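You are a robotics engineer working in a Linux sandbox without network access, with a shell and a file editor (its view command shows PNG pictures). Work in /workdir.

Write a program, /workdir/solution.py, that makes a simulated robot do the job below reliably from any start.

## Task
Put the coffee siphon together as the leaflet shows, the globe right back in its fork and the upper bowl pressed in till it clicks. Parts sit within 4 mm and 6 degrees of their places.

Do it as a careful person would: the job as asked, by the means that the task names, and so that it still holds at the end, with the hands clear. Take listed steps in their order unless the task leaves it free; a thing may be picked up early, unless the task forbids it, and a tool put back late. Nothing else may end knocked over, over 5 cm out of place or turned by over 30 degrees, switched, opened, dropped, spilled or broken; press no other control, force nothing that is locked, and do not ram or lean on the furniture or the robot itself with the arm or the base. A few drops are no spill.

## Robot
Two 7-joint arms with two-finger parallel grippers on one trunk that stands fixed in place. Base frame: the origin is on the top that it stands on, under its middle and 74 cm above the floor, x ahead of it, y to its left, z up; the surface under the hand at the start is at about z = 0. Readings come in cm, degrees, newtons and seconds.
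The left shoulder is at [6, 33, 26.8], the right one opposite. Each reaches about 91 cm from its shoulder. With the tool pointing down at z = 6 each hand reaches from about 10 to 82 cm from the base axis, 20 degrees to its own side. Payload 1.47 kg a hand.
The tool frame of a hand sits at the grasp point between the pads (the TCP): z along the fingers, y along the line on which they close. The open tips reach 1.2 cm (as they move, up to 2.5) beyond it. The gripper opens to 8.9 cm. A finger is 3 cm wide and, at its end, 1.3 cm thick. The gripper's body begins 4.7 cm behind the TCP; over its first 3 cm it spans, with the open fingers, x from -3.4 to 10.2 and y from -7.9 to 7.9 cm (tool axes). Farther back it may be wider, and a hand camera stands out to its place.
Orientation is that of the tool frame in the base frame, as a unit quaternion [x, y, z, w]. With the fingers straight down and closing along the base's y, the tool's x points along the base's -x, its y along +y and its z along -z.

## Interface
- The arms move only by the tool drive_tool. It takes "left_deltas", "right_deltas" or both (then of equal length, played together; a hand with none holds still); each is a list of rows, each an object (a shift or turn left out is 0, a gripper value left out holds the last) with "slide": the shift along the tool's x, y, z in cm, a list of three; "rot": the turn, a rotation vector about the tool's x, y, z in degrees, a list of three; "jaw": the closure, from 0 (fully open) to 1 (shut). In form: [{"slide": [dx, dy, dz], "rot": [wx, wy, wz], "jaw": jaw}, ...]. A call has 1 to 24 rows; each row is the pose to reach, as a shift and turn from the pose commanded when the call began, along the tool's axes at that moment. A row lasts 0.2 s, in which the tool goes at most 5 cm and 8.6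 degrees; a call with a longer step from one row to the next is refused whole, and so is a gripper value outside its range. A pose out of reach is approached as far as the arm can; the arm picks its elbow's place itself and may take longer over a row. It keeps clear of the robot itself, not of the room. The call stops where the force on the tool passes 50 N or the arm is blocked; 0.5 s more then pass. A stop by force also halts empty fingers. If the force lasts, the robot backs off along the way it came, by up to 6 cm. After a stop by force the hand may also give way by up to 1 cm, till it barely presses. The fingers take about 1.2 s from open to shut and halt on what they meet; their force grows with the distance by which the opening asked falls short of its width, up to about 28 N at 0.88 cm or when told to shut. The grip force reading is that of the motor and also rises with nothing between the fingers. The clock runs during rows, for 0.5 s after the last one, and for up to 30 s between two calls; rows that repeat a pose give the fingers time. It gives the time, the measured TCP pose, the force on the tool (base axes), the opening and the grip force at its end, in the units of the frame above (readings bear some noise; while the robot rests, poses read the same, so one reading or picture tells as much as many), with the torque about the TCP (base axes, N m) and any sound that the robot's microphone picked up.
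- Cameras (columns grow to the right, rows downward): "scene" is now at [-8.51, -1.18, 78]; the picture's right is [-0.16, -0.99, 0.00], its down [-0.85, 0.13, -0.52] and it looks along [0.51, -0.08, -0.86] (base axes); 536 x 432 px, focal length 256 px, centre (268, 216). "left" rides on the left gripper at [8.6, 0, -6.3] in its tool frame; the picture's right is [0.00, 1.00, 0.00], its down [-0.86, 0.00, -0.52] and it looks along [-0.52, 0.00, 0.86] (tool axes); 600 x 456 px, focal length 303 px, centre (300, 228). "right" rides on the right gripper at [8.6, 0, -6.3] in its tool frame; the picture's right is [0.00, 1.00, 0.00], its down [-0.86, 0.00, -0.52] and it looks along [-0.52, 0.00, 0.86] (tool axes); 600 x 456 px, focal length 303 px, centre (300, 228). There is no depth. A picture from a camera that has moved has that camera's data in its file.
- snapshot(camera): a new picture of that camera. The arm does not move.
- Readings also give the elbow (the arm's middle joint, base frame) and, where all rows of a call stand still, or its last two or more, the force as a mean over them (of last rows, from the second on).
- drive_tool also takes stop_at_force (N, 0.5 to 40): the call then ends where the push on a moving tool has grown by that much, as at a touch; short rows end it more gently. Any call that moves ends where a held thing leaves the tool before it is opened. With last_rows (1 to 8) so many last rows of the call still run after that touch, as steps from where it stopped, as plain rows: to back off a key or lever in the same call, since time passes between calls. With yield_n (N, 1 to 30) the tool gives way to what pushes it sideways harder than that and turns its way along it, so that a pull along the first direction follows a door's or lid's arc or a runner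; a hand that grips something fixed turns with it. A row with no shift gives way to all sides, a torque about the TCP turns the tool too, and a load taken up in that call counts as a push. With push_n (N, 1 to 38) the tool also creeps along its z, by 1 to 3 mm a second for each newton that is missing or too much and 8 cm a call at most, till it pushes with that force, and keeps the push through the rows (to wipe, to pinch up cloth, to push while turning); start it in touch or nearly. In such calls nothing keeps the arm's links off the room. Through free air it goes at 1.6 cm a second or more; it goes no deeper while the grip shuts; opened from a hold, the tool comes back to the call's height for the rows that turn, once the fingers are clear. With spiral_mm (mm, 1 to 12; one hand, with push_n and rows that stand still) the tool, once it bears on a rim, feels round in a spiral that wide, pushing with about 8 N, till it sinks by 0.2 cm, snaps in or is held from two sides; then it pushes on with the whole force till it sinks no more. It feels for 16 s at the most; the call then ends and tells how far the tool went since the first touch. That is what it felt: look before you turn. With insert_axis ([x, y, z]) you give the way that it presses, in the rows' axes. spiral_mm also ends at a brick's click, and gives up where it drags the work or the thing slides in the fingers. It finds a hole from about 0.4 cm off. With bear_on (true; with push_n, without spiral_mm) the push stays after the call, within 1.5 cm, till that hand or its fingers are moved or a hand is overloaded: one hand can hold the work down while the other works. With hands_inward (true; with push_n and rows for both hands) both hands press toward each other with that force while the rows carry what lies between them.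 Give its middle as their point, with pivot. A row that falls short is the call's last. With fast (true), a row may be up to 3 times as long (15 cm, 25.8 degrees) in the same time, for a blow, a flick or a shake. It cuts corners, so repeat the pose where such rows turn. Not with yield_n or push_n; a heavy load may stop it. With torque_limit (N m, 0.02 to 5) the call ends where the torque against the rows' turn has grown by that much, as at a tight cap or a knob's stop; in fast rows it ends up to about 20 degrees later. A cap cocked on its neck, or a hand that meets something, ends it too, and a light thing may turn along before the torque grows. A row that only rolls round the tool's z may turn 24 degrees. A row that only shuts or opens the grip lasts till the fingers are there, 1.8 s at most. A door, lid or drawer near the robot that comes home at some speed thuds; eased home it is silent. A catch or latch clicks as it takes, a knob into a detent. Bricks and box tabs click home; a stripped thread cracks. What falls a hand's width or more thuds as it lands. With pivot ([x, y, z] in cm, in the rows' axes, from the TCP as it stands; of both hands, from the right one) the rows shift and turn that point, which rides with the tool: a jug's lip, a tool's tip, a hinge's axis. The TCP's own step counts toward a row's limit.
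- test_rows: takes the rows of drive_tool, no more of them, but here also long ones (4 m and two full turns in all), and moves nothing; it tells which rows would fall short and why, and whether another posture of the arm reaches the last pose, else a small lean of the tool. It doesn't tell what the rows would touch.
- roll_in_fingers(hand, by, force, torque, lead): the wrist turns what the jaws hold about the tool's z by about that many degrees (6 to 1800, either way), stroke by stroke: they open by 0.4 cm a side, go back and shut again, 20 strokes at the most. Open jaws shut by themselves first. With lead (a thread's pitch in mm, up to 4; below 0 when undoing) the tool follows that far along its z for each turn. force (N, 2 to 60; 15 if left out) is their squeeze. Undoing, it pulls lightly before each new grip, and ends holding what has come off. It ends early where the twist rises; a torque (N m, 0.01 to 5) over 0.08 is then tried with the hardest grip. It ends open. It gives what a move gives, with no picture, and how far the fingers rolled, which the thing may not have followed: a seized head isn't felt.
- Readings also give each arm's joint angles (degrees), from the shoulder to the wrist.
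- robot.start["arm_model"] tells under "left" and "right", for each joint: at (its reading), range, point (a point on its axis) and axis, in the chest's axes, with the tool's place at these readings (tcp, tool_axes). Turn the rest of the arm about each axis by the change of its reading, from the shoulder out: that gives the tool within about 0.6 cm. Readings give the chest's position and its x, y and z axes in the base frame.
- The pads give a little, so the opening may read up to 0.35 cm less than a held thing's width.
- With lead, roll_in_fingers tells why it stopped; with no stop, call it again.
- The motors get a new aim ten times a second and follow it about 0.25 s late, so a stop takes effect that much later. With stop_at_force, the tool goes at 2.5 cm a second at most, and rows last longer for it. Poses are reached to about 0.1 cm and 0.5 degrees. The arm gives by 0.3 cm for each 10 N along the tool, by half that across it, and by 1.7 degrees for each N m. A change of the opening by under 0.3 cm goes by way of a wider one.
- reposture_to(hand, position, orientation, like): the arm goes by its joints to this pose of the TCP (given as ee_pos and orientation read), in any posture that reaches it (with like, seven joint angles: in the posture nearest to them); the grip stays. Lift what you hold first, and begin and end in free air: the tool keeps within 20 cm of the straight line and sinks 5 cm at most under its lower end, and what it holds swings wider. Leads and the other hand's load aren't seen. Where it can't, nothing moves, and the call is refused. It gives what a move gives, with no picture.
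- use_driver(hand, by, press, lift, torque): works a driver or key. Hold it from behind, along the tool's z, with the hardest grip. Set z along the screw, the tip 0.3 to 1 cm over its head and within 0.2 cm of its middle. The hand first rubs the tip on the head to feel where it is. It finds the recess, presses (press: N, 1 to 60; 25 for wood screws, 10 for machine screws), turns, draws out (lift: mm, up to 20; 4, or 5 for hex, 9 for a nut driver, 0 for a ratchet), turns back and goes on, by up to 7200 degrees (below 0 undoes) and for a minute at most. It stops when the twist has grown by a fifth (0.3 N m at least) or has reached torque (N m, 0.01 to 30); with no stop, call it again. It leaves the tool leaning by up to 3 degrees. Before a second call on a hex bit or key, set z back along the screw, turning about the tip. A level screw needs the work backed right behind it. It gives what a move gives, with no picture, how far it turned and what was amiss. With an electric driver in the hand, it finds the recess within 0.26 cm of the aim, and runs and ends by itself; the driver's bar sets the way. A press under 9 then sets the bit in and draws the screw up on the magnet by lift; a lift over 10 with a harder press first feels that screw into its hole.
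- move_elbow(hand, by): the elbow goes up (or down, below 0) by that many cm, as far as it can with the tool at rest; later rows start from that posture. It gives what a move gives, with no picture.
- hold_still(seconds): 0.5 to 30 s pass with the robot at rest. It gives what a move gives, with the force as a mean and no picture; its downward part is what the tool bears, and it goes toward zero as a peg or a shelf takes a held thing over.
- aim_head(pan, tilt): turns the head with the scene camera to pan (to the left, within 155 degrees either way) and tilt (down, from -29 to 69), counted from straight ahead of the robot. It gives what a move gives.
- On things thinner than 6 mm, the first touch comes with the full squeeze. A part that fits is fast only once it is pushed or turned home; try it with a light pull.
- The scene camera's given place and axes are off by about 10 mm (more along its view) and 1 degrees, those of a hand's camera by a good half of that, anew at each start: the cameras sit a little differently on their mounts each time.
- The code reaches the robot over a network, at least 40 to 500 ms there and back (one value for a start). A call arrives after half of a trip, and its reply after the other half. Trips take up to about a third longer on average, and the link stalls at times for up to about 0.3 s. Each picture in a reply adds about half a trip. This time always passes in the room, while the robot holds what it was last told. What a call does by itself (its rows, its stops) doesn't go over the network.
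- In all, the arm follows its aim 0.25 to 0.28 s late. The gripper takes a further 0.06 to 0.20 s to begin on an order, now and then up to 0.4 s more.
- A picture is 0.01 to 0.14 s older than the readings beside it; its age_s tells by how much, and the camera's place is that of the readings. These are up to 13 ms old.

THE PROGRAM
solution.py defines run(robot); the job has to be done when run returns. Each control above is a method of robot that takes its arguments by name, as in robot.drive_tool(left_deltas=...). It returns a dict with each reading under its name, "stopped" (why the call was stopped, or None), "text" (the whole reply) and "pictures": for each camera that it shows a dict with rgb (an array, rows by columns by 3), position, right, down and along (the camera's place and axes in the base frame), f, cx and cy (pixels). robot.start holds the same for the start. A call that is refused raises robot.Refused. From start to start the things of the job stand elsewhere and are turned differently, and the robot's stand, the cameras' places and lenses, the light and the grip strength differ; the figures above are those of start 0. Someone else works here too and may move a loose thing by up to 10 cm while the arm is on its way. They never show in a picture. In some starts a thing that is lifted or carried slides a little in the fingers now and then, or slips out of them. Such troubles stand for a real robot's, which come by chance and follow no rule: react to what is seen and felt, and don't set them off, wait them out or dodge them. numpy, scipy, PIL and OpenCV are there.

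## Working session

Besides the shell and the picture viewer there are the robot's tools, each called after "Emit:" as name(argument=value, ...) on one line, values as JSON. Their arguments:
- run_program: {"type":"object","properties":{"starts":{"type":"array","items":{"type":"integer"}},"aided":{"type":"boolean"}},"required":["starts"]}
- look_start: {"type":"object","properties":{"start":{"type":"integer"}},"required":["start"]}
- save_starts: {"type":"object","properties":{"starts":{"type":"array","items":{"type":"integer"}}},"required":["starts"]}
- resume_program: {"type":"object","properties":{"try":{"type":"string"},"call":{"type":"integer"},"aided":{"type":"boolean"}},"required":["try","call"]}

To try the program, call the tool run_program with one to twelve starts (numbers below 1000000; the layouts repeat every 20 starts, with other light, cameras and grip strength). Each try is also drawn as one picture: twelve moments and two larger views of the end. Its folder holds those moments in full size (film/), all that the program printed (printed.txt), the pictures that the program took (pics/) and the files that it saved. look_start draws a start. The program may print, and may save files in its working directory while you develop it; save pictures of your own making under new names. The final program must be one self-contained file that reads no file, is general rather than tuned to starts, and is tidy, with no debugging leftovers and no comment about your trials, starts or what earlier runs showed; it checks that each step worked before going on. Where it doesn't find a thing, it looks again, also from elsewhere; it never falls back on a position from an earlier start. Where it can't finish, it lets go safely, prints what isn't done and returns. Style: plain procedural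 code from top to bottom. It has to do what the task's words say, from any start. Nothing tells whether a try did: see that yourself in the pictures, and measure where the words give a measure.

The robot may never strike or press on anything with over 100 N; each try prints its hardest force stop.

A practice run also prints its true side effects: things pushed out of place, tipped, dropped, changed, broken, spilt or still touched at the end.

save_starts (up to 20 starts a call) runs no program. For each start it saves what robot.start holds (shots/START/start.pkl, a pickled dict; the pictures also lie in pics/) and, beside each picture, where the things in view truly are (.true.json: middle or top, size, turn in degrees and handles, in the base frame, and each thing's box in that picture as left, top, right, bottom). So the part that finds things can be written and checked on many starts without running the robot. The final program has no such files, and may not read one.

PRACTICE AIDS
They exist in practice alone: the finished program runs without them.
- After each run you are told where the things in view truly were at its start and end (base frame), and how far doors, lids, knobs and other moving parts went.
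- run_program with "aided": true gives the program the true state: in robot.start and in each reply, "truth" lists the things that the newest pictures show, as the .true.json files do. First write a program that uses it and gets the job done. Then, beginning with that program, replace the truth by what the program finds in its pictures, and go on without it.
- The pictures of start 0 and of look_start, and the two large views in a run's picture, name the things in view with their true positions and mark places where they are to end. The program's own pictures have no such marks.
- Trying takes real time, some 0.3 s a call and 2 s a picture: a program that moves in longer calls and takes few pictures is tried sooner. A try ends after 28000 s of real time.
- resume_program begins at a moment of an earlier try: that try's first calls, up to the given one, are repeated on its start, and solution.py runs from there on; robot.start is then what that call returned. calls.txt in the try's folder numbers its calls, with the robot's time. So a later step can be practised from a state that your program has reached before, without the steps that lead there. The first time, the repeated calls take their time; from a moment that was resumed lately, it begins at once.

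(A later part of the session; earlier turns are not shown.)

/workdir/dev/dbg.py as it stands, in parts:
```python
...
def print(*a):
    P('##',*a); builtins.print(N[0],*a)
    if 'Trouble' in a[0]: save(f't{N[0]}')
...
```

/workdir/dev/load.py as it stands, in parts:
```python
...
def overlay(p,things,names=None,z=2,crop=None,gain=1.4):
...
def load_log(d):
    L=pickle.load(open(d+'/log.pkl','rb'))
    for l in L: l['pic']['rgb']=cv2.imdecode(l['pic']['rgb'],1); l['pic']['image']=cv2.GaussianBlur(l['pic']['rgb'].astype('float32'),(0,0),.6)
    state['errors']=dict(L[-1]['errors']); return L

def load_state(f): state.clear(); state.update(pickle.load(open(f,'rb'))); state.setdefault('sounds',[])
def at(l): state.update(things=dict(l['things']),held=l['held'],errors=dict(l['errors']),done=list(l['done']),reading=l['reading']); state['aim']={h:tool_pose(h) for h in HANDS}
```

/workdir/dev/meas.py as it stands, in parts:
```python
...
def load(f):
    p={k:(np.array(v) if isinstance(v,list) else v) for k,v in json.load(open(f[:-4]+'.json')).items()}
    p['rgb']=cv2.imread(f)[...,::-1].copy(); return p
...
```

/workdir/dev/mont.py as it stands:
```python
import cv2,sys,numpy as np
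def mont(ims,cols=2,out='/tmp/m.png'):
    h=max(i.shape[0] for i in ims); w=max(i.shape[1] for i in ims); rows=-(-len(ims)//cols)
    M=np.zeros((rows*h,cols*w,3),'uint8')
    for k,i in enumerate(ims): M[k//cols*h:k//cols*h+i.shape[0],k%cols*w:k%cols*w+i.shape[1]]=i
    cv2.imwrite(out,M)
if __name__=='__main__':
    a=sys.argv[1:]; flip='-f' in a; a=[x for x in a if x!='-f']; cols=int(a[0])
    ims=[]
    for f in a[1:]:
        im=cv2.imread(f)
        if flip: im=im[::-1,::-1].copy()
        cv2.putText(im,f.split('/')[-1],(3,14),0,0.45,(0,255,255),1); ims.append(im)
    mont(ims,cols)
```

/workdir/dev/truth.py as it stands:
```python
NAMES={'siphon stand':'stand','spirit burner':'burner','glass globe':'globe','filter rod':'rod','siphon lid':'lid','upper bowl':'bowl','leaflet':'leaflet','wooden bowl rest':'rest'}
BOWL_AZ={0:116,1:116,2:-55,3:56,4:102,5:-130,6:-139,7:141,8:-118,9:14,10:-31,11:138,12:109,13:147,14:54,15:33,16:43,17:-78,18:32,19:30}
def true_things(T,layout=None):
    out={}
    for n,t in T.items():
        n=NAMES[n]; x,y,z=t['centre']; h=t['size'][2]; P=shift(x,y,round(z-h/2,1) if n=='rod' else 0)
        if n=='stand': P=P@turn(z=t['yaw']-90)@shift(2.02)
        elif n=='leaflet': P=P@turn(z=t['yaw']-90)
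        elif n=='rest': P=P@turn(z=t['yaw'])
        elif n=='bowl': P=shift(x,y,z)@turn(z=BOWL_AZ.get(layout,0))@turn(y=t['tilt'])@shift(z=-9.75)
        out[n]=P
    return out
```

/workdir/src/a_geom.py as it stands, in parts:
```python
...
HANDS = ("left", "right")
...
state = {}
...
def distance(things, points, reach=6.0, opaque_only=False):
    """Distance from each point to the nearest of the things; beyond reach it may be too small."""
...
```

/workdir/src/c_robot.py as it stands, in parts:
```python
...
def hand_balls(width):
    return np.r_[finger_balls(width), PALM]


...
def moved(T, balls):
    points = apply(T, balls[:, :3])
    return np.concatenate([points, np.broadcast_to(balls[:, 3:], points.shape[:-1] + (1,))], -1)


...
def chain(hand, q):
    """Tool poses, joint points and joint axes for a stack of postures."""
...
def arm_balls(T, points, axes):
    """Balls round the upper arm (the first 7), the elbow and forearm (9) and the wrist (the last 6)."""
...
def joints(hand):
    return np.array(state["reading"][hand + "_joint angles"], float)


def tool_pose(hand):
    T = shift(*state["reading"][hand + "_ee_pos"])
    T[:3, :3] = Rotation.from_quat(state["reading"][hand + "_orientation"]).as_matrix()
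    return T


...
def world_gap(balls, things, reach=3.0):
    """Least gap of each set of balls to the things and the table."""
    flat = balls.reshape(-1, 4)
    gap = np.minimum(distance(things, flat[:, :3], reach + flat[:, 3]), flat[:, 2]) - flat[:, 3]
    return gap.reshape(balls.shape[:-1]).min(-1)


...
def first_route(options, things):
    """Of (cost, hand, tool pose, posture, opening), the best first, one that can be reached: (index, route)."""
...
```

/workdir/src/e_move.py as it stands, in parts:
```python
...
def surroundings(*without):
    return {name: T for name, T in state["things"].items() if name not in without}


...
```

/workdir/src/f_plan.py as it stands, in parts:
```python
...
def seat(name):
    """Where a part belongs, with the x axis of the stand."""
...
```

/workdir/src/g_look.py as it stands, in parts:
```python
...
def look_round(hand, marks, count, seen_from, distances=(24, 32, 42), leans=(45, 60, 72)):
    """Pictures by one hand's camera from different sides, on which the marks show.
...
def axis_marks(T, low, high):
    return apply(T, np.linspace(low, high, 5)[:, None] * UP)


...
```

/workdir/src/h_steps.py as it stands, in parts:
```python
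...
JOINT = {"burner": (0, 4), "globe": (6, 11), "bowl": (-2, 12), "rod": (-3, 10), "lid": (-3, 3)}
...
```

```bash
cd /workdir; cat > /tmp/a.py <<'E'
exec(open('/workdir/dev/load.py').read())
load_state('runs/023_start59/state_t380.pkl')
S=dict(state); qs=joints('left')
L=load_log('runs/023_start59')
for back in (1,2,3):
    state.update(S); at(L[72]); state['plans']=S['plans']-back
    name='burner'
    marks = np.r_[axis_marks(state["things"][name], *JOINT[name]), axis_marks(seat(name), *JOINT[name])[:5]]
    def travel(options,things):
        k,route=first_route(options,things)
        print('opts',len(options),k)
        if route:
            stops = [q for a, b in zip(route, route[1:]) for q in np.linspace(a, b, int(abs(b - a).max() / 60) + 2)[1:]]
            print(len(route)); 
            for q in [route[0]]+stops: T=chain('left',q)[0][0]; print(q.round(),T[:3,3],T[:3,2])
            a,b=([route[0]]+stops)[2:4]
            for q in np.linspace(a,b,11):
                T=chain('left',q)[0]; print('   ',q.round(),T[0,:3,3],world_gap(moved(T,hand_balls(8.9)),surroundings(),10),np.abs(q-qs).max().round())
            raise ZeroDivisionError
    try: look_round('left',marks,2,[])
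    except ZeroDivisionError: pass
print(qs)
E
python3 /tmp/a.py
```

```text
opts 3 0
3
[-63. -12.  18.  89.  -7. 112. 100.] [28.97 58.66 46.53] [-0.24  0.01 -0.97]
[-12.  -4.  28. 111. -56.  83. 102.] [54.18 39.34 37.88] [ 0.18  0.82 -0.54]
[  39.    5.   38.  134. -105.   53.  103.] [ 32.46 -14.97  21.9 ] [ 0.86 -0.37 -0.35]
[  44.   22.   35.  134. -117.   65.  115.] [ 32.46 -14.97  11.9 ] [ 0.86 -0.37 -0.35]
    [  39.    5.   38.  134. -105.   53.  103.] [ 32.46 -14.97  21.9 ] [7.23] 11.0
    [  39.    6.   37.  134. -106.   54.  104.] [ 32.58 -14.98  20.91] [6.99] 10.0
    [  40.    8.   37.  134. -108.   55.  106.] [ 32.67 -14.99  19.91] [6.75] 8.0
    [  40.   10.   37.  134. -109.   56.  107.] [ 32.73 -15.    18.92] [6.19] 6.0
    [  41.   12.   36.  134. -110.   58.  108.] [ 32.77 -15.    17.92] [5.63] 5.0
    [  41.   13.   36.  134. -111.   59.  109.] [ 32.78 -15.01  16.92] [5.08] 3.0
    [  42.   15.   36.  134. -112.   60.  110.] [ 32.77 -15.01  15.92] [4.53] 2.0
    [  42.   17.   35.  134. -113.   61.  112.] [ 32.73 -15.01  14.91] [4.12] 2.0
    [  43.   18.   35.  134. -115.   63.  113.] [ 32.67 -15.    13.91] [3.94] 3.0
    [  43.   20.   35.  134. -116.   64.  114.] [ 32.58 -14.99  12.9 ] [3.96] 4.0
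    [  44.   22.   35.  134. -117.   65.  115.] [ 32.46 -14.97  11.9 ] [4.16] 6.0
opts 3 0
3
[-63. -12.  18.  89.  -7. 112. 100.] [28.97 58.66 46.53] [-0.24  0.01 -0.97]
[-17.  -3.  33. 111. -56.  83. 102.] [54.12 39.36 37.6 ] [ 0.17  0.83 -0.53]
[  29.    5.   47.  134. -106.   54.  103.] [ 32.46 -14.97  21.9 ] [ 0.86 -0.37 -0.35]
[  36.   24.   42.  134. -118.   68.  114.] [ 32.46 -14.97  11.9 ] [ 0.86 -0.37 -0.35]
    [  29.    5.   47.  134. -106.   54.  103.] [ 32.46 -14.97  21.9 ] [7.23] 11.0
    [  30.    7.   47.  134. -107.   55.  104.] [ 32.6  -14.97  20.94] [6.95] 10.0
    [  31.    9.   46.  134. -108.   57.  105.] [ 32.71 -14.97  19.97] [6.78] 9.0
    [  32.   11.   46.  134. -109.   58.  106.] [ 32.78 -14.98  18.99] [6.22] 9.0
    [  32.   13.   45.  134. -111.   59.  107.] [ 32.83 -14.99  18.  ] [5.64] 8.0
    [  33.   15.   45.  134. -112.   61.  108.] [ 32.85 -14.99  17.  ] [5.08] 7.0
    [  34.   17.   44.  134. -113.   62.  109.] [ 32.83 -14.99  16.  ] [4.57] 7.0
    [  34.   18.   44.  134. -114.   64.  111.] [ 32.79 -14.99  14.98] [4.1] 6.0
    [  35.   20.   43.  134. -116.   65.  112.] [ 32.71 -14.99  13.96] [3.9] 6.0
    [  36.   22.   43.  134. -117.   66.  113.] [ 32.6  -14.98  12.93] [3.96] 6.0
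    [  36.   24.   42.  134. -118.   68.  114.] [ 32.46 -14.97  11.9 ] [4.16] 8.0
opts 3 0
3
[-63. -12.  18.  89.  -7. 112. 100.] [28.97 58.66 46.53] [-0.24  0.01 -0.97]
[ -6.  -7.   1. 104. -39.  91. 102.] [46.13 52.1  39.97] [-0.16  0.62 -0.77]
[ 52.  -1. -17. 119. -71.  69. 103.] [57.72 20.44 33.74] [ 0.65  0.63 -0.44]
[ 110.    5.  -35.  134. -103.   48.  104.] [ 32.46 -14.97  21.9 ] [ 0.86 -0.37 -0.35]
[ 107.   22.  -31.  132. -110.   46.  123.] [ 32.46 -14.97  11.9 ] [ 0.86 -0.37 -0.35]
    [ 52.  -1. -17. 119. -71.  69. 103.] [57.72 20.44 33.74] [21.96] 55.0
    [ 58.  -0. -19. 120. -74.  67. 103.] [57.12 16.21 32.88] [18.96] 56.0
    [ 64.   0. -21. 122. -78.  65. 103.] [56.07 11.96 31.95] [16.19] 58.0
    [ 69.   1. -22. 123. -81.  63. 103.] [54.57  7.76 30.94] [13.42] 60.0
    [ 75.   1. -24. 125. -84.  61. 104.] [52.6   3.67 29.86] [10.5] 62.0
    [ 81.   2. -26. 126. -87.  59. 104.] [50.19 -0.25 28.71] [9.52] 63.0
    [ 87.   2. -28. 128. -90.  57. 104.] [47.35 -3.92 27.48] [6.43] 65.0
    [ 92.   3. -29. 129. -94.  54. 104.] [44.11 -7.28 26.18] [5.81] 67.0
    [ 98.   4. -31. 131. -97.  52. 104.] [ 40.51 -10.27  24.81] [4.14] 69.0
    [ 104.    4.  -33.  132. -100.   50.  104.] [ 36.61 -12.85  23.38] [3.91] 71.0
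    [ 110.    5.  -35.  134. -103.   48.  104.] [ 32.46 -14.97  21.9 ] [7.23] 72.0
[  40.1   16.1   37.6  133.8 -113.3   61.8  110.5]
```

```bash
cd /workdir; cat > /tmp/a.py <<'E'
exec(open('/workdir/dev/load.py').read())
L=load_log('runs/023_start59')
last=None
for k,l in enumerate(L):
    t=l['truth'].get('stand'); 
    if t and (last is None or np.linalg.norm(np.array(t['centre'])-last)>0.15): print(k,l['reading']['time_s'],l['pic']['camera'],t); last=np.array(t['centre'])
ims=[]
for k in (71,72):
    l=L[k]; at(l); ims.append(overlay(l['pic'],surroundings('unseen','leaflet'),z=1))
cv2.imwrite('/tmp/o.png',np.hstack(ims))
E
python3 /tmp/a.py
```

```text
0 20.4 scene {'name': 'siphon stand', 'centre': [44.2, -15.3, 8.9], 'size': [12.6, 18.4, 17.7], 'yaw': -50.0, 'tilt': 0, 'foot_top_z': [0.0, 17.7]}
69 698.5 right {'name': 'siphon stand', 'centre': [37.9, -13.6, 8.9], 'size': [12.6, 18.4, 17.7], 'yaw': -50.0, 'tilt': 0, 'foot_top_z': [0.0, 17.7]}
```

View /tmp/o.png

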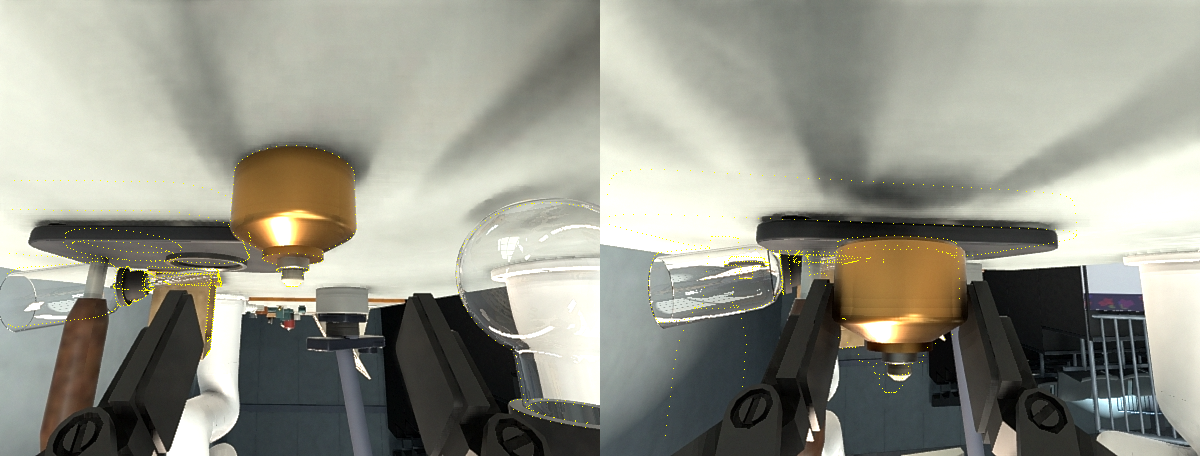

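```bash
cd /workdir; ls runs | awk -F_ '{print $1}' | uniq -c; cat > /tmp/a.py <<'E'
import glob,pickle,numpy as np
np.set_printoptions(precision=1,suppress=True,linewidth=200)
for d in sorted(glob.glob('/workdir/runs/*/log.pkl')):
    try: L=pickle.load(open(d,'rb'))
    except Exception as e: continue
    if not L or not isinstance(L[0],dict) or 'truth' not in L[0]: continue
    last={}; touched=set()
    for k,l in enumerate(L):
        if l.get('held'): touched.add(l['held'][1])
        for n,t in l['truth'].items():
            c=np.array(t['centre'])
            if n in last and np.linalg.norm(c-last[n][0])>1.0 and abs(c[2]-last[n][0][2])<0.15 and t['tilt']==last[n][1]['tilt']:
                r=l['reading']; p=L[k-1]['reading']
                print(d.split('/')[-2],k,n,last[n][0],'->',c,f"d{np.linalg.norm(c-last[n][0]):.1f}",'yaw',last[n][1].get('yaw'),t.get('yaw'),'t',p['time_s'],r['time_s'],l['pic']['camera'],np.array(p[l['pic']['camera']+'_ee_pos']) if l['pic']['camera']!='scene' else '',np.array(r[l['pic']['camera']+'_ee_pos']) if l['pic']['camera']!='scene' else '')
            last[n]=(c,t)
E
python3 /tmp/a.py
```

```text
      1 002
      1 003
      1 004
      1 005
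      1 006
      1 007
      3 008
      9 009
      8 010
      1 011
      1 012
      1 013
      1 014
      1 015
      1 016
      1 017
      4 018
      1 019
     12 020
      4 021
      1 022
     12 023
016_start42 34 globe [41.3 -9.3 12.7] -> [ 35.  -13.2  12.8] d7.4 yaw -25.0 -25.0 t 311.0 319.9 right [41.5 -9.3 19.4] [ 35.1 -13.2  19.5]
018_start40 23 globe [ 43.9 -23.3  12.8] -> [ 38.  -18.8  12.9] d7.4 yaw 153.0 152.0 t 206.1 214.8 right [ 44.  -23.4  19.4] [ 38.1 -19.   19.5]
018_start40 59 lid [46.2  5.3  1.6] -> [49.7 -1.9  1.6] d8.0 yaw 172.0 162.0 t 550.2 554.2 right [46.1  5.3 11.1] [46.2  5.4  7.5]
018_start41 10 burner [ 67.1 -32.1   2.3] -> [ 63.6 -36.9   2.3] d5.9 yaw 18.0 21.0 t 97.8 101.2 right [ 66.9 -33.1  10.5] [ 66.8 -33.4   7. ]
018_start44 23 globe [ 43.  -10.9  12.9] -> [ 36.6 -14.1  12.9] d7.2 yaw -64.0 -64.0 t 230.4 240.7 right [ 43.2 -11.   19.5] [ 36.6 -14.1  19.4]
019_start44 2 bowl [22.8 -5.8  2.5] -> [ 56.6 -30.3   2.5] d41.7 yaw -168.0 34.0 t 284.0 329.2 right [23.3 -9.1  7.2] [ 59.9 -35.1  11.3]
020_start45 27 burner [ 40.2 -20.3   4.8] -> [ 37.6 -17.4   4.8] d3.9 yaw -46.0 -46.0 t 274.2 280.5 right [ 41.1 -21.2   5.8] [ 38.5 -18.4   5.8]
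020_start45 36 globe [ 42.8 -12.   12.9] -> [ 37.5 -17.   12.9] d7.3 yaw -48.0 -49.0 t 361.5 368.3 right [ 43.  -12.1  19.4] [ 37.7 -17.1  19.4]
020_start46 14 burner [ 26.6 -15.2   4.9] -> [ 23.9 -12.7   4.8] d3.7 yaw 129.0 129.0 t 117.7 125.2 right [ 27.4 -16.2   5.9] [ 24.7 -13.6   5.8]
020_start46 23 globe [ 28.9 -17.5  12.9] -> [ 23.7 -12.3  12.9] d7.4 yaw 141.0 141.0 t 188.2 197.1 right [ 28.9 -17.5  19.5] [ 23.7 -12.3  19.5]
020_start47 14 burner [ 12.4 -12.9   4.8] -> [  8.5 -12.5   4.8] d3.9 yaw 108.0 108.0 t 132.2 139.2 left [ 13.6 -12.9   6. ] [  9.7 -12.5   6. ]
020_start47 23 globe [ 15.6 -12.9  12.8] -> [  8.1 -12.6  12.8] d7.5 yaw -169.0 -169.0 t 208.6 216.7 right [ 15.7 -12.7  19.5] [  8.1 -12.5  19.5]
020_start48 9 burner [ 60.8 -10.5   2.3] -> [55.5 -4.4  2.3] d8.1 yaw -169.0 -175.0 t 62.1 89.2 right [30.8 -7.3 42.9] [ 60.7 -16.3   8.7]
020_start48 32 burner [55.4 -4.5  2.3] -> [52.8 -3.3  2.3] d2.9 yaw -175.0 -168.0 t 265.2 292.4 scene  
020_start48 46 burner [ 39.1 -15.8   4.9] -> [ 35.2 -15.4   4.8] d3.9 yaw -115.0 -115.0 t 402.4 410.6 right [ 40.1 -15.9   5.8] [ 36.3 -15.5   5.9]
020_start48 55 globe [ 37.  -22.7  12.9] -> [ 34.9 -15.2  12.8] d7.8 yaw 116.0 119.0 t 492.4 503.0 right [ 37.  -22.6  19.4] [ 34.9 -15.2  19.3]
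020_start50 17 burner [58.  -4.4  4.8] -> [55.2 -7.4  4.8] d4.1 yaw 70.0 70.0 t 153.8 161.9 left [58.6 -3.7  6. ] [55.8 -6.7  5.9]
020_start50 26 globe [49.8 -2.1 12.9] -> [55.1 -7.3 12.9] d7.4 yaw -12.0 -12.0 t 238.6 246.9 right [49.8 -2.1 19.4] [55.1 -7.3 19.4]
020_start51 17 burner [44.7  3.1  4.8] -> [43.2  6.7  4.8] d3.9 yaw 13.0 14.0 t 127.9 134.5 right [45.2  1.9  6.2] [43.7  5.5  6.2]
020_start52 14 burner [ 35.7 -17.8   4.8] -> [ 32.5 -19.9   4.7] d3.8 yaw 55.0 55.0 t 124.6 133.8 left [ 36.7 -17.2   5.9] [ 33.5 -19.3   5.8]
020_start52 23 globe [ 28.5 -13.7  13. ] -> [ 32.3 -20.   13. ] d7.4 yaw 52.0 52.0 t 214.6 225.1 right [ 28.4 -13.6  19.6] [ 32.2 -19.9  19.5]
020_start53 14 burner [ 40.2 -17.    4.9] -> [ 37.  -15.1   4.8] d3.7 yaw -20.0 -20.0 t 111.9 117.3 right [ 41.4 -17.7   6. ] [ 38.2 -15.8   5.9]
020_start53 23 globe [ 33.2 -21.5  12.9] -> [ 36.8 -14.9  12.8] d7.5 yaw -64.0 -64.0 t 184.9 193.1 right [ 33.2 -21.6  19.5] [ 36.8 -14.9  19.3]
020_start53 27 bowl [26.1  5.   2.5] -> [25.7 11.9  2.5] d6.9 yaw -123.0 9.0 t 208.1 228.6 right [ 36.7 -14.9  26.7] [19.   9.9 11.7]
020_start54 29 bowl [34.6  4.1  2.5] -> [ 44.9 -29.5   2.5] d35.1 yaw 144.0 90.0 t 250.0 289.1 right [ 25.3 -56.7  46.3] [ 50.7 -30.   11.3]
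020_start55 9 burner [48.2 -6.1  2.3] -> [46.2  3.4  2.3] d9.7 yaw -35.0 -35.0 t 53.2 77.8 right [30.8 -7.3 42.8] [46.9 -0.8  8.7]
020_start55 24 burner [ 39.8 -22.2   4.9] -> [ 36.7 -19.9   4.8] d3.9 yaw -25.0 -25.0 t 182.4 189.0 right [ 40.7 -22.8   6. ] [ 37.7 -20.5   5.9]
020_start63 29 bowl [33.6 -0.8  2.5] -> [24.  -9.   2.5] d12.6 yaw -34.0 112.0 t 260.7 305.2 left [32.  -3.7  7.1] [ 19.  -11.8  11.1]
023_start56 11 burner [ 62.8 -18.5   2.3] -> [ 60.5 -18.2   2.3] d2.3 yaw -177.0 -170.0 t 107.2 139.1 scene  
023_start56 34 globe [ 44.  -22.3   5.6] -> [ 45.2 -20.2   5.6] d2.4 yaw 133.0 133.0 t 354.7 382.0 scene  
023_start57 11 burner [ 60.4 -25.8   2.3] -> [ 58.1 -27.6   2.3] d2.9 yaw -74.0 -61.0 t 105.8 134.8 scene  
023_start57 61 bowl [52.3  0.5  2.5] -> [51.9 -0.8  2.5] d1.4 yaw 12.0 14.0 t 640.8 669.4 scene  
023_start58 9 burner [13.   1.7  2.3] -> [10.4 -3.   2.3] d5.4 yaw -144.0 -149.0 t 52.0 79.1 right [30.8 -7.3 42.9] [17.8 -1.1  8.7]
023_start58 24 burner [10.4 -3.   2.3] -> [9.3 0.1 2.3] d3.3 yaw -149.0 -154.0 t 178.9 205.0 scene  
023_start58 41 burner [26.2  4.2  4.7] -> [23.9  8.   4.8] d4.4 yaw 167.0 167.0 t 347.1 354.0 left [26.8  3.4  5.9] [24.4  7.2  6. ]
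023_start59 11 globe [ 55.5 -26.6   5.6] -> [ 50.4 -27.9   5.6] d5.3 yaw 135.0 143.0 t 105.1 129.9 scene  
023_start59 25 globe [ 50.4 -27.9   5.6] -> [ 57.  -29.9   5.6] d6.9 yaw 143.0 150.0 t 237.2 275.4 scene  
023_start59 39 globe [ 57.  -29.9   5.6] -> [ 28.5 -34.8   5.6] d28.9 yaw 150.0 -123.0 t 390.4 434.4 right [ 57.1 -30.1  15.6] [59.9 -6.7  8.7]
023_start59 41 burner [57.  -1.8  2.3] -> [52.   3.3  2.3] d7.1 yaw -104.0 -108.0 t 438.2 464.8 scene  
023_start59 58 burner [52.   3.3  2.3] -> [ 39.9 -28.5   2.3] d34.0 yaw -108.0 -106.0 t 599.3 629.4 scene  
023_start59 69 stand [ 44.2 -15.3   8.9] -> [ 37.9 -13.6   8.9] d6.5 yaw -50.0 -50.0 t 691.2 698.5 right [ 45.7 -41.9  19.6] [ 50.  -20.7  20.9]
023_start59 90 burner [ 39.2 -18.2   4.9] -> [ 36.7 -15.2   4.9] d3.9 yaw -83.0 -83.0 t 921.8 928.8 right [ 40.1 -19.2   5.6] [ 37.5 -16.2   5.7]
023_start59 97 leaflet [ 48.9 -60.5  13.3] -> [ 47.9 -61.5  13.3] d1.4 yaw 123.0 123.0 t 986.2 1031.0 scene  
023_start59 125 bowl [37.9  0.   2.5] -> [43.3  3.2  2.5] d6.3 yaw 120.0 117.0 t 1267.7 1295.9 scene  
023_start60 11 burner [44.7 -6.9  2.3] -> [44.9 -4.2  2.3] d2.7 yaw 21.0 40.0 t 83.7 108.4 scene  
023_start60 28 burner [ 40.5 -15.4   4.8] -> [ 38.  -18.8   4.7] d4.2 yaw 63.0 63.0 t 222.5 229.7 left [ 41.  -14.7   5.9] [ 38.6 -18.    5.8]
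023_start60 55 globe [ 44.  -23.5  13. ] -> [ 37.9 -18.9  12.9] d7.6 yaw -64.0 -64.0 t 476.6 485.1 right [ 44.  -23.6  19.4] [ 37.9 -18.9  19.3]
023_start60 61 bowl [24.9 -5.   2.8] -> [27.3 -7.2  2.8] d3.3 yaw -155.0 -150.0 t 526.9 552.5 scene  
023_start60 77 bowl [27.3 -7.2  2.8] -> [26.2 -7.7  2.8] d1.2 yaw -150.0 -150.0 t 664.5 680.2 scene  
023_start61 11 burner [ 67.1 -32.1   2.3] -> [ 66.4 -26.5   2.3] d5.6 yaw 18.0 12.0 t 106.8 136.2 scene  
023_start61 28 burner [ 44.1 -24.2   4.9] -> [ 40.6 -22.5   4.8] d3.9 yaw 62.0 62.0 t 275.5 284.6 right [ 45.2 -24.7   6. ] [ 41.7 -23.    6. ]
023_start61 77 globe [ 47.1 -25.5  12.9] -> [ 40.4 -22.3  12.8] d7.4 yaw -52.0 -52.0 t 790.8 798.0 right [ 47.1 -25.5  19.4] [ 40.4 -22.3  19.4]
023_start61 83 bowl [33.1 -4.4  2.5] -> [30.2 -2.   2.5] d3.8 yaw -154.0 84.0 t 837.7 868.4 scene  
023_start61 144 rod [8.8 7.5 1. ] -> [15. 15.  1.] d9.7 yaw 36.0 79.0 t 1390.8 1437.2 right [13.7  3.5  6.5] [21.6 15.   9.8]
023_start61 155 lid [ 60.  -12.9   1.6] -> [ 54.8 -10.8   1.6] d5.6 yaw -176.0 -173.0 t 1531.7 1559.8 scene  
023_start62 11 burner [ 62.9 -15.2   2.3] -> [ 61.  -15.    2.3] d1.9 yaw -23.0 -16.0 t 84.0 109.4 scene  
023_start64 34 globe [ 56.1 -16.7   5.6] -> [ 51.7 -17.9   5.6] d4.6 yaw -74.0 -81.0 t 286.3 310.0 scene  
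023_start64 62 bowl [22.8 -5.8  2.5] -> [ 10.6 -16.2   2.5] d16.0 yaw -168.0 40.0 t 508.7 536.8 scene  
023_start65 11 burner [ 48.4 -28.6   2.3] -> [ 49.4 -30.2   2.3] d1.9 yaw -76.0 -66.0 t 82.0 110.9 scene  
023_start65 61 bowl [28.7 -6.8  2.5] -> [27.7 -9.4  2.5] d2.8 yaw -40.0 -48.0 t 528.3 557.1 scene  
023_start67 11 burner [ 7.1 19.9  2.3] -> [ 7.9 18.4  2.3] d1.7 yaw 50.0 59.0 t 95.2 120.8 scene  
023_start68 11 burner [ 60.8 -10.5   2.3] -> [60.9 -7.5  2.3] d3.0 yaw -169.0 -174.0 t 86.9 112.3 scene  
023_start68 23 burner [60.9 -7.5  2.3] -> [ 56.4 -14.6   2.3] d8.4 yaw -174.0 -174.0 t 180.9 198.8 left [27.3 57.3 46.6] [60.9 -1.7  8.8]
023_start68 41 burner [ 38.9 -13.2   4.8] -> [ 35.  -15.1   4.9] d4.3 yaw 140.0 140.0 t 338.8 346.1 left [ 39.9 -12.7   5.7] [ 35.9 -14.6   5.7]
023_start68 97 lid [43.8 10.1  1.6] -> [46.7  9.4  1.6] d3.0 yaw -56.0 -61.0 t 816.1 840.4 scene  
```

```bash
cd /workdir; grep -n -E "^\[(5[0-2][0-9]) " runs/023_start59/log.txt | cut -c1-230; cat > /tmp/a.py <<'E'
exec(open('/workdir/dev/load.py').read())
load_state('runs/023_start59/state_t520.pkl')
r=state['reading']
for h in HANDS: print(h,joints(h),tool_pose(h)[:3,3],tool_pose(h)[:3,2], r[h+'_elbow'])
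print(state['held'] and state['held'][:2], state['booked'].keys())
things=surroundings()
B=arm_balls(*chain('right',joints('right')))[0]
for n in things:
    print(n,things[n][:3,3],'hand gap',world_gap(moved(tool_pose('right')[None],hand_balls(8.9)),{n:things[n]},10),'arm',(distance({n:things[n]},B[:,:3],20)-B[:,3]).round(1))
print(B)
E
python3 /tmp/a.py
```

```text
221:[500 t954 p94]     reposture_to right w5.84 g0.1 F[1.0, 0.0, 0.3] M[0.02, 0.05, 0.0] z53.89 None ['stops so far: 1, the hardest at 50 N']
222:[501 t956 p94]     reposture_to right w5.84 g0.0 F[0.3, 0.6, 0.1] M[0.01, 0.01, -0.01] z43.94 None ['stops so far: 1, the hardest at 50 N']
223:[501 t956 p94] INSTALL globe real 1199
224:[501 t956 p94]  take globe left cost 7.7 tilt 20 w 7.5
225:[502 t960 p94]     drive_tool left w7.5 g0.1 F[-0.3, 0.7, 1.0] M[-0.01, 0.05, 0.07] z46.54 None ['stops so far: 1, the hardest at 50 N']
226:[503 t963 p94]     reposture_to left w7.5 g0.0 F[0.5, 0.3, -0.5] M[0.0, -0.03, -0.01] z38.23 None ['stops so far: 1, the hardest at 50 N']
227:[504 t966 p94]     reposture_to left w7.5 g0.1 F[0.2, 0.8, 0.2] M[0.04, 0.02, 0.02] z18.92 None ['stops so far: 1, the hardest at 50 N']
228:[505 t967 p94]     hold_still right w5.84 g0.0 F[-0.4, -0.6, 0.5] M[-0.01, 0.02, -0.01] z43.9 None ['stops so far: 1, the hardest at 50 N']
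229:[506 t967 p95]   confirm globe:0.60/153 [-0.07  0.05  0.  ] err[-0.03  0.07 -0.06] tilt 0.7/0
230:[507 t970 p95]     drive_tool left w7.5 g0.1 F[-0.6, 0.9, 0.2] M[0.02, -0.02, -0.03] z15.72 None ['stops so far: 1, the hardest at 50 N']
231:[508 t971 p95]     hold_still right w5.84 g0.1 F[0.1, -0.4, 0.0] M[-0.02, 0.02, 0.0] z43.9 None ['stops so far: 1, the hardest at 50 N']
232:[509 t971 p96]   confirm globe:0.62/153 [ 0.01 -0.01  0.  ] err[-0.03  0.07 -0.06] tilt 0.7/0
233:[510 t974 p96]     drive_tool left w7.5 g0.0 F[0.2, 0.0, -0.3] M[-0.01, 0.01, 0.0] z12.4 None ['stops so far: 1, the hardest at 50 N']
234:[511 t976 p96]     drive_tool left w4.91 g25.5 F[0.2, -0.8, -0.6] M[0.01, 0.01, 0.01] z12.35 None ['stops so far: 1, the hardest at 50 N']
235:[512 t981 p96]     drive_tool left w4.9 g25.8 F[0.7, 0.4, -0.4] M[-0.02, 0.0, 0.02] z20.47 None ['stops so far: 1, the hardest at 50 N']
236:[512 t981 p96]   lifted w4.9 g25.8 F[0.7, 0.4, -0.4] M[-0.02, 0.0, 0.02] z20.47
237:[513 t983 p96]     reposture_to left w4.9 g25.7 F[-0.2, 0.0, -0.5] M[-0.02, 0.01, -0.02] z23.29 None ['stops so far: 1, the hardest at 50 N']
238:[513 t983 p96]   brought 0.0 165 w4.9 g25.7 F[-0.2, 0.0, -0.5] M[-0.02, 0.01, -0.02] z23.29
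239:[514 t985 p96]     drive_tool left w4.9 g25.8 F[-1.0, -0.4, -1.7] M[0.0, 0.01, 0.0] z19.7 None ['stops so far: 1, the hardest at 50 N']
240:[515 t986 p96]     hold_still right w5.84 g0.1 F[0.4, 0.4, 0.5] M[0.0, -0.01, 0.0] z43.9 None ['stops so far: 1, the hardest at 50 N']
241:[517 t988 p97]     reposture_to right w5.84 g0.2 F[0.6, 0.7, 0.2] M[-0.04, -0.01, 0.0] z53.98 None ['stops so far: 1, the hardest at 50 N']
242:[518 t991 p97]     reposture_to right w5.84 g0.1 F[0.4, -0.1, 0.8] M[0.0, -0.01, 0.02] z35.28 None ['stops so far: 1, the hardest at 50 N']
243:[519 t992 p97] POSTURE off right [ -27.   48.   -9.   73.   48.  142. -144.] [  -4.   61.  -15.   77.   49.  144. -153.]
244:[519 t992 p97]     reposture_to right w5.84 g0.0 F[-1.1, -1.1, 0.5] M[-0.01, 0.01, -0.12] z25.58 stopped (right hand): the arm was blocked (forearm on something outside); the commanded po ['the right forearm leant on something
245:[520 t994 p97]     hold_still right w5.84 g0.1 F[0.8, 0.4, -0.1] M[-0.01, -0.04, 0.0] z25.71 None ['stops so far: 2, the hardest at 50 N']
246:[520 t994 p97] ## Trouble: the right arm stopped: stopped (right hand): the arm was blocked (forearm on something outside); the commanded pose is now the measured one.
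247:[521 t998 p97]     drive_tool left w4.9 g25.9 F[1.0, 0.8, -1.3] M[0.02, 0.02, 0.0] z25.61 None ['stops so far: 2, the hardest at 50 N']
248:[522 t1000 p97]     drive_tool left w4.9 g26.1 F[-0.4, 1.3, -0.4] M[-0.01, 0.01, -0.01] z33.84 None ['stops so far: 2, the hardest at 50 N']
249:[523 t1004 p97]     drive_tool right w5.84 g0.0 F[-0.2, 0.1, 0.0] M[-0.03, -0.01, -0.02] z31.74 None ['stops so far: 2, the hardest at 50 N']
250:[524 t1005 p97]     drive_tool right w5.84 g0.0 F[1.9, -0.3, -0.2] M[-0.01, 0.01, -0.01] z34.71 None ['stops so far: 2, the hardest at 50 N']
251:[525 t1007 p97]     reposture_to right w5.84 g0.2 F[-0.8, 0.0, -0.3] M[0.01, -0.03, -0.07] z43.93 None ['stops so far: 2, the hardest at 50 N']
252:[526 t1011 p97]     reposture_to left w4.9 g25.2 F[-0.7, 0.4, -1.3] M[0.0, 0.02, 0.0] z21.42 None ['stops so far: 2, the hardest at 50 N']
253:[526 t1011 p97]   brought 0.0 [ 51.   -27.    -0.02] w4.9 g25.2 F[-0.7, 0.4, -1.3] M[0.0, 0.02, 0.0] z21.42
254:[527 t1015 p97]     drive_tool left w4.9 g26.0 F[0.5, 0.2, -0.2] M[0.01, 0.02, -0.03] z13.46 None ['stops so far: 2, the hardest at 50 N']
255:[528 t1017 p97]     drive_tool left w4.9 g25.5 F[0.7, -0.3, 1.0] M[-0.01, -0.03, -0.01] z12.89 stopped in row 5 (left hand): the force on the tool changed by as much as was asked; the c ['stops so far: 2, the hardest at 50 N']
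256:[529 t1019 p97]     hold_still right w5.84 g0.1 F[0.3, 0.5, 0.1] M[-0.02, -0.02, 0.0] z43.87 None ['stops so far: 2, the hardest at 50 N']
left [20.4 32.4 47.2 91.5 -3.6 66.  89.8] [ 31.   -19.38  19.66] [-0.31 -0.14 -0.94] [22.21, 22.91, 49.41]
right [ -26.8   47.6   -8.7   73.1   47.6  142.3 -143.5] [ 46.81 -40.75  25.71] [-0.51  0.86 -0.01] [28.19, -45.13, 42.66]
('left', 'globe') dict_keys(['left'])
stand [ 36.38 -14.9   -0.03] hand gap [19.79] arm [28.4 18.2 28.4 18.9 23.7 25.2 27.6 31.7 24.5 33.5 26.8 32.4 34.2 35.5 36.  36.9 42.4 43.3 41.4 43.3 38.4 42. ]
rest [28.31  5.05  0.  ] hand gap [19.79] arm [41.  30.3 42.4 32.2 38.8 41.7 45.1 51.1 43.8 54.4 47.5 53.8 56.2 58.  58.6 59.5 65.1 65.6 63.4 65.4 60.5 64.3]
leaflet [ 48.86 -60.73  -0.  ] hand gap [4.73] arm [20.  21.5 16.5 18.2 13.5 14.  13.6 13.3 11.4 12.4 11.1 11.8 10.6  8.6  6.3  4.4  2.9  9.9  7.1  7.   7.2  6.8]
lid [31.35 19.65 -0.  ] hand gap [19.79] arm [59.9 49.1 62.  51.6 58.7 61.8 65.3 71.8 64.2 75.3 67.6 73.9 76.1 77.7 78.1 78.7 84.1 83.9 81.3 83.2 78.5 82.6]
globe [ 30.59 -19.51   7.24] hand gap [19.79] arm [23.7 15.  23.6 15.2 19.5 21.9 25.2 29.8 23.5 32.7 27.  32.8 35.1 37.  37.7 38.7 44.4 45.1 43.4 45.3 40.4 44. ]
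bowl [29.89 -5.24  0.75] hand gap [19.79] arm [42.  32.6 43.6 34.6 40.7 43.7 47.2 52.2 45.4 54.9 48.5 54.2 56.1 57.3 57.5 58.  62.8 63.8 60.7 62.6 57.9 61.9]
rod [25.88  8.86  5.9 ] hand gap [19.79] arm [46.3 34.6 47.6 36.4 43.4 46.2 49.4 56.7 48.9 60.6 53.3 60.  63.2 65.7 66.8 68.1 74.6 74.5 73.4 75.4 70.4 73.9]
burner [ 36.38 -14.9    1.37] hand gap [19.79] arm [37.7 29.  38.6 30.4 35.2 37.5 40.4 44.3 37.6 46.  39.7 44.8 46.1 46.8 46.7 46.9 51.3 52.4 49.  50.9 46.3 50.4]
[[  5.23 -39.31  28.79   5.8 ]
 [ 10.64 -28.6   28.79   5.8 ]
 [  9.09 -41.26  32.74   5.8 ]
 [ 14.5  -30.55  32.74   5.8 ]
 [ 15.66 -37.86  36.69   6.5 ]
 [ 19.52 -39.81  40.64   6.5 ]
 [ 23.38 -41.76  44.59   6.5 ]
 [ 25.4  -49.2   43.29   5.3 ]
 [ 30.77 -40.84  42.17   5.3 ]
 [ 31.51 -53.09  43.53   5.3 ]
 [ 36.88 -44.73  42.42   5.3 ]
 [ 38.91 -51.77  44.22   6.  ]
 [ 42.39 -54.34  41.71   5.  ]
 [ 45.87 -56.91  39.2    5.  ]
 [ 48.65 -58.96  37.19   6.  ]
 [ 51.43 -61.02  35.18   7.  ]
 [ 53.11 -65.58  30.21   4.4 ]
 [ 58.11 -62.62  34.12   4.4 ]
 [ 59.29 -62.    25.85   4.2 ]
 [ 60.3  -63.73  25.87   4.2 ]
 [ 57.77 -59.41  25.83   4.2 ]
 [ 57.45 -63.05  29.01   4.2 ]]
```

```bash
cd /workdir; grep -h "519 t992" runs/023_start59/log.txt | cut -c200-500; cat > /tmp/a.py <<'E'
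exec(open('/workdir/dev/load.py').read())
load_state('runs/023_start59/state_t520.pkl')
S=dict(state); qs=joints('right')
L=load_log('runs/023_start59')
for back in (1,):
    state.update(S); at(L[96]); state['plans']=S['plans']-back
    name='globe'
    marks = np.r_[axis_marks(state["things"][name], *JOINT[name]), axis_marks(seat(name), *JOINT[name])[:5]]
    def travel(options,things):
        k,route=first_route(options,things)
        print('opts',len(options),k)
        if route:
            stops = [q for a, b in zip(route, route[1:]) for q in np.linspace(a, b, int(abs(b - a).max() / 60) + 2)[1:]]
            print(len(route)); 
            for q in [route[0]]+stops: T=chain('right',q)[0][0]; print(q.round(),T[:3,3],T[:3,2])
            a,b=([route[0]]+stops)[2:4]
            for q in np.linspace(a,b,21):
                F=chain('right',q); T=F[0]; B=arm_balls(*F)[0]; print('   ',q.round(),T[0,:3,3],world_gap(moved(T,hand_balls(5.9)),surroundings(),10),(distance(surroundings(),B[:,:3],20)-B[:,3]).round(1)[11:],np.abs(q-qs).max().round())
            raise ZeroDivisionError
    try: look_round('right',marks,2,[])
    except ZeroDivisionError: pass
print(qs)
print(L[96]['truth']['leaflet'],L[97]['truth']['leaflet'])
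print(state['arms']['right']['lines'][:,:3,0])
E
python3 /tmp/a.py
```

```text
 forearm leant on something, up to 32 N', 'stops so far: 2, the hardest at 50 N']
opts 3 0
4
[ -87.    3.    2.   87.   37.  127. -133.] [ 23.52 -63.92  43.92] [ 0.43  0.65 -0.63]
[ -88.   11.    1.   62.   48.  141. -119.] [ 23.52 -63.92  53.92] [ 0.43  0.65 -0.63]
[ -56.   30.    2.   71.   47.  140. -129.] [ 40.89 -54.1   38.94] [-0.12  0.95 -0.27]
[ -23.   49.    4.   80.   46.  139. -139.] [ 45.97 -31.36  24.05] [-0.65  0.74  0.15]
[ -17.   59.    4.   79.   42.  136. -145.] [ 44.56 -26.94  16.09] [-0.72  0.66  0.23]
    [ -56.   30.    2.   71.   47.  140. -129.] [ 40.89 -54.1   38.94] [8.85] [24.2 24.2 23.1 21.3 19.5 19.5 22.7 16.5 16.  15.3 18.1] 29.0
    [ -54.   31.    3.   71.   47.  140. -129.] [ 41.54 -53.18  38.17] [7.9] [23.3 23.1 22.  20.  18.1 17.7 21.2 14.7 15.5 13.7 16.5] 27.0
    [ -52.   32.    3.   72.   47.  140. -130.] [ 42.17 -52.22  37.4 ] [7.02] [22.4 22.1 20.8 18.7 16.7 16.  19.8 13.  13.7 12.  16.1] 26.0
    [ -51.   33.    3.   72.   47.  140. -130.] [ 42.76 -51.23  36.63] [6.07] [21.6 21.1 19.7 17.5 15.3 16.1 18.5 11.4 11.9 10.6 14.4] 24.0
    [ -49.   34.    3.   73.   46.  140. -131.] [ 43.31 -50.21  35.86] [5.41] [20.7 20.1 18.6 16.3 14.1 14.3 17.2  9.9 10.3  9.2 12.8] 22.0
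    [ -48.   35.    3.   73.   46.  140. -131.] [ 43.82 -49.16  35.09] [5.1] [19.9 19.2 17.5 15.2 13.6 12.6 16.   8.5  8.9  8.1 11.3] 21.0
    [ -46.   36.    3.   73.   46.  140. -132.] [ 44.29 -48.09  34.33] [5.] [19.1 18.2 16.5 14.1 12.2 10.8 14.8  7.4  7.6  7.2  9.9] 19.0
    [ -44.   37.    3.   74.   46.  140. -132.] [ 44.72 -46.99  33.57] [5.3] [18.3 17.4 15.5 13.5 10.9  9.2 13.6  6.7  6.7  6.6  8.7] 18.0
    [ -43.   38.    3.   74.   46.  140. -133.] [ 45.1  -45.86  32.81] [5.9] [17.5 16.5 14.9 12.2  9.6  7.7 12.6  6.2  6.2  6.3  7.8] 16.0
    [ -41.   39.    3.   75.   46.  140. -133.] [ 45.44 -44.72  32.05] [6.] [16.8 15.7 13.8 11.1  8.5  6.3 11.8  6.2  6.1  6.4  7.1] 14.0
    [ -40.   40.    3.   75.   46.  140. -134.] [ 45.73 -43.56  31.3 ] [5.91] [16.1 15.1 12.9 10.1  7.5  5.2 11.2  6.5  6.4  6.8  6.8] 13.0
    [ -38.   41.    3.   76.   46.  140. -134.] [ 45.98 -42.38  30.55] [5.86] [15.4 14.2 11.9  9.2  6.7  4.3 10.8  7.2  7.1  7.4  6.8] 12.0
    [ -36.   42.    3.   76.   46.  140. -135.] [ 46.17 -41.18  29.81] [6.07] [14.7 13.4 11.1  8.5  6.1  3.8 10.7  7.9  7.8  8.1  7.2] 12.0
    [ -35.   43.    3.   77.   46.  140. -135.] [ 46.32 -39.97  29.07] [6.47] [14.  12.6 10.4  7.9  5.7  3.8 10.8  8.6  8.5  8.7  7.9] 12.0
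    [ -33.   44.    3.   77.   46.  140. -136.] [ 46.42 -38.76  28.33] [6.81] [13.3 11.9  9.8  7.5  5.6  4.2 11.2  9.2  9.1  9.3  8.5] 12.0
    [ -31.   45.    3.   78.   46.  140. -136.] [ 46.47 -37.53  27.6 ] [7.23] [12.6 11.3  9.4  7.3  5.6  4.9 11.8  9.8  9.8  9.9  9.2] 12.0
    [ -30.   46.    4.   78.   46.  140. -137.] [ 46.47 -36.3   26.88] [7.55] [12.  10.8  9.1  7.2  5.9  5.5 12.5 10.4 10.4 10.4  9.8] 12.0
    [ -28.   46.    4.   79.   46.  140. -137.] [ 46.42 -35.06  26.16] [7.85] [11.5 10.4  8.9  7.4  6.4  6.2 13.1 10.9 10.9 10.9 10.4] 12.0
    [ -27.   47.    4.   79.   46.  140. -138.] [ 46.32 -33.83  25.45] [8.12] [11.  10.1  8.9  7.7  7.   6.7 13.7 11.4 11.5 11.3 10.9] 12.0
    [ -25.   48.    4.   79.   46.  139. -138.] [ 46.17 -32.59  24.75] [8.35] [10.7  9.9  9.1  8.1  7.6  7.3 14.3 11.9 11.9 11.7 11.4] 12.0
    [ -23.   49.    4.   80.   46.  139. -139.] [ 45.97 -31.36  24.05] [8.56] [10.4  9.9  9.4  8.7  8.1  7.8 14.8 12.3 12.4 12.1 11.9] 13.0
[ -26.8   47.6   -8.7   73.1   47.6  142.3 -143.5]
{'name': 'leaflet', 'centre': [48.9, -60.5, 13.3], 'size': [42.0, 19.3, 26.5], 'yaw': 123.0, 'tilt': 0, 'foot_top_z': [0.0, 26.5]} {'name': 'leaflet', 'centre': [47.9, -61.5, 13.3], 'size': [42.0, 19.3, 26.5], 'yaw': 123.0, 'tilt': 0, 'foot_top_z': [0.0, 26.5]}
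[[  6.   -32.98  26.81]
 [  6.   -32.98  26.81]
 [  5.22 -50.83  50.03]
 [  9.44 -48.42  52.03]
 [ 37.4  -28.91  60.43]
 [ 37.4  -28.91  60.43]
 [ 43.13 -23.91  50.74]]
```

```bash
cd /workdir; sed -i 's/for back in (1,):/for back in (0,1,2,3,4):/; s/a,b=(\[route\[0\]\]+stops)\[2:4\]/a,b=([route[0]]+stops)[2:4]; b_ok=abs(b-[-4,61,-15,77,49,144,-153]).max()<3/; s/for q in np.linspace(a,b,21):/for q in np.linspace(a,b,21) if b_ok else []:/' /tmp/a.py; python3 /tmp/a.py | head -70
```

```text
opts 3 0
4
[ -87.    3.    2.   87.   37.  127. -133.] [ 23.52 -63.92  43.92] [ 0.43  0.65 -0.63]
[ -88.   11.    1.   62.   48.  141. -119.] [ 23.52 -63.92  53.92] [ 0.43  0.65 -0.63]
[ -30.   51.   12.   80.   42.  136. -136.] [ 46.13 -31.91  23.16] [-0.65  0.75  0.14]
[ -23.   60.   12.   80.   39.  133. -141.] [ 44.56 -26.94  16.09] [-0.72  0.66  0.23]
opts 3 0
4
[ -87.    3.    2.   87.   37.  127. -133.] [ 23.52 -63.92  43.92] [ 0.43  0.65 -0.63]
[ -88.   11.    1.   62.   48.  141. -119.] [ 23.52 -63.92  53.92] [ 0.43  0.65 -0.63]
[ -56.   30.    2.   71.   47.  140. -129.] [ 40.89 -54.1   38.94] [-0.12  0.95 -0.27]
[ -23.   49.    4.   80.   46.  139. -139.] [ 45.97 -31.36  24.05] [-0.65  0.74  0.15]
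[ -17.   59.    4.   79.   42.  136. -145.] [ 44.56 -26.94  16.09] [-0.72  0.66  0.23]
opts 3 0
4
[ -87.    3.    2.   87.   37.  127. -133.] [ 23.52 -63.92  43.92] [ 0.43  0.65 -0.63]
[ -85.  -18.    6.  125.   54.  132. -116.] [ 28.11 -45.92  42.9 ] [ 0.44  0.86 -0.25]
[-83. -39.  10. 162.  70. 137. -98.] [ 28.68 -31.07  38.78] [0.46 0.88 0.14]
[ -80.  -15.   13.  165.   58.  118. -124.] [ 28.82 -31.38  26.89] [0.46 0.88 0.13]
[ -77.   13.   14.  161.   54.   99. -140.] [ 28.68 -31.07  16.78] [0.46 0.88 0.14]
opts 3 0
4
[ -87.    3.    2.   87.   37.  127. -133.] [ 23.52 -63.92  43.92] [ 0.43  0.65 -0.63]
[ -88.   11.    1.   62.   48.  141. -119.] [ 23.52 -63.92  53.92] [ 0.43  0.65 -0.63]
[ -49.   34.   -2.   70.   48.  142. -133.] [ 42.35 -52.58  36.57] [-0.19  0.96 -0.23]
[ -10.   56.   -6.   79.   47.  142. -147.] [ 44.77 -26.94  18.96] [-0.71  0.66  0.23]
[ -10.   60.   -6.   78.   46.  140. -149.] [ 44.56 -26.94  16.09] [-0.72  0.66  0.23]
opts 3 0
4
[ -87.    3.    2.   87.   37.  127. -133.] [ 23.52 -63.92  43.92] [ 0.43  0.65 -0.63]
[ -85.  -18.    6.  125.   54.  132. -116.] [ 28.11 -45.92  42.9 ] [ 0.44  0.86 -0.25]
[-83. -39.  10. 162.  70. 137. -98.] [ 28.68 -31.07  38.78] [0.46 0.88 0.14]
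[ -80.  -15.   13.  165.   58.  118. -124.] [ 28.82 -31.38  26.89] [0.46 0.88 0.13]
[ -77.   13.   14.  161.   54.   99. -140.] [ 28.68 -31.07  16.78] [0.46 0.88 0.14]
[ -26.8   47.6   -8.7   73.1   47.6  142.3 -143.5]
{'name': 'leaflet', 'centre': [48.9, -60.5, 13.3], 'size': [42.0, 19.3, 26.5], 'yaw': 123.0, 'tilt': 0, 'foot_top_z': [0.0, 26.5]} {'name': 'leaflet', 'centre': [47.9, -61.5, 13.3], 'size': [42.0, 19.3, 26.5], 'yaw': 123.0, 'tilt': 0, 'foot_top_z': [0.0, 26.5]}
[[  6.   -32.98  26.81]
 [  6.   -32.98  26.81]
 [  5.22 -50.83  50.03]
 [  9.44 -48.42  52.03]
 [ 37.4  -28.91  60.43]
 [ 37.4  -28.91  60.43]
 [ 43.13 -23.91  50.74]]
```

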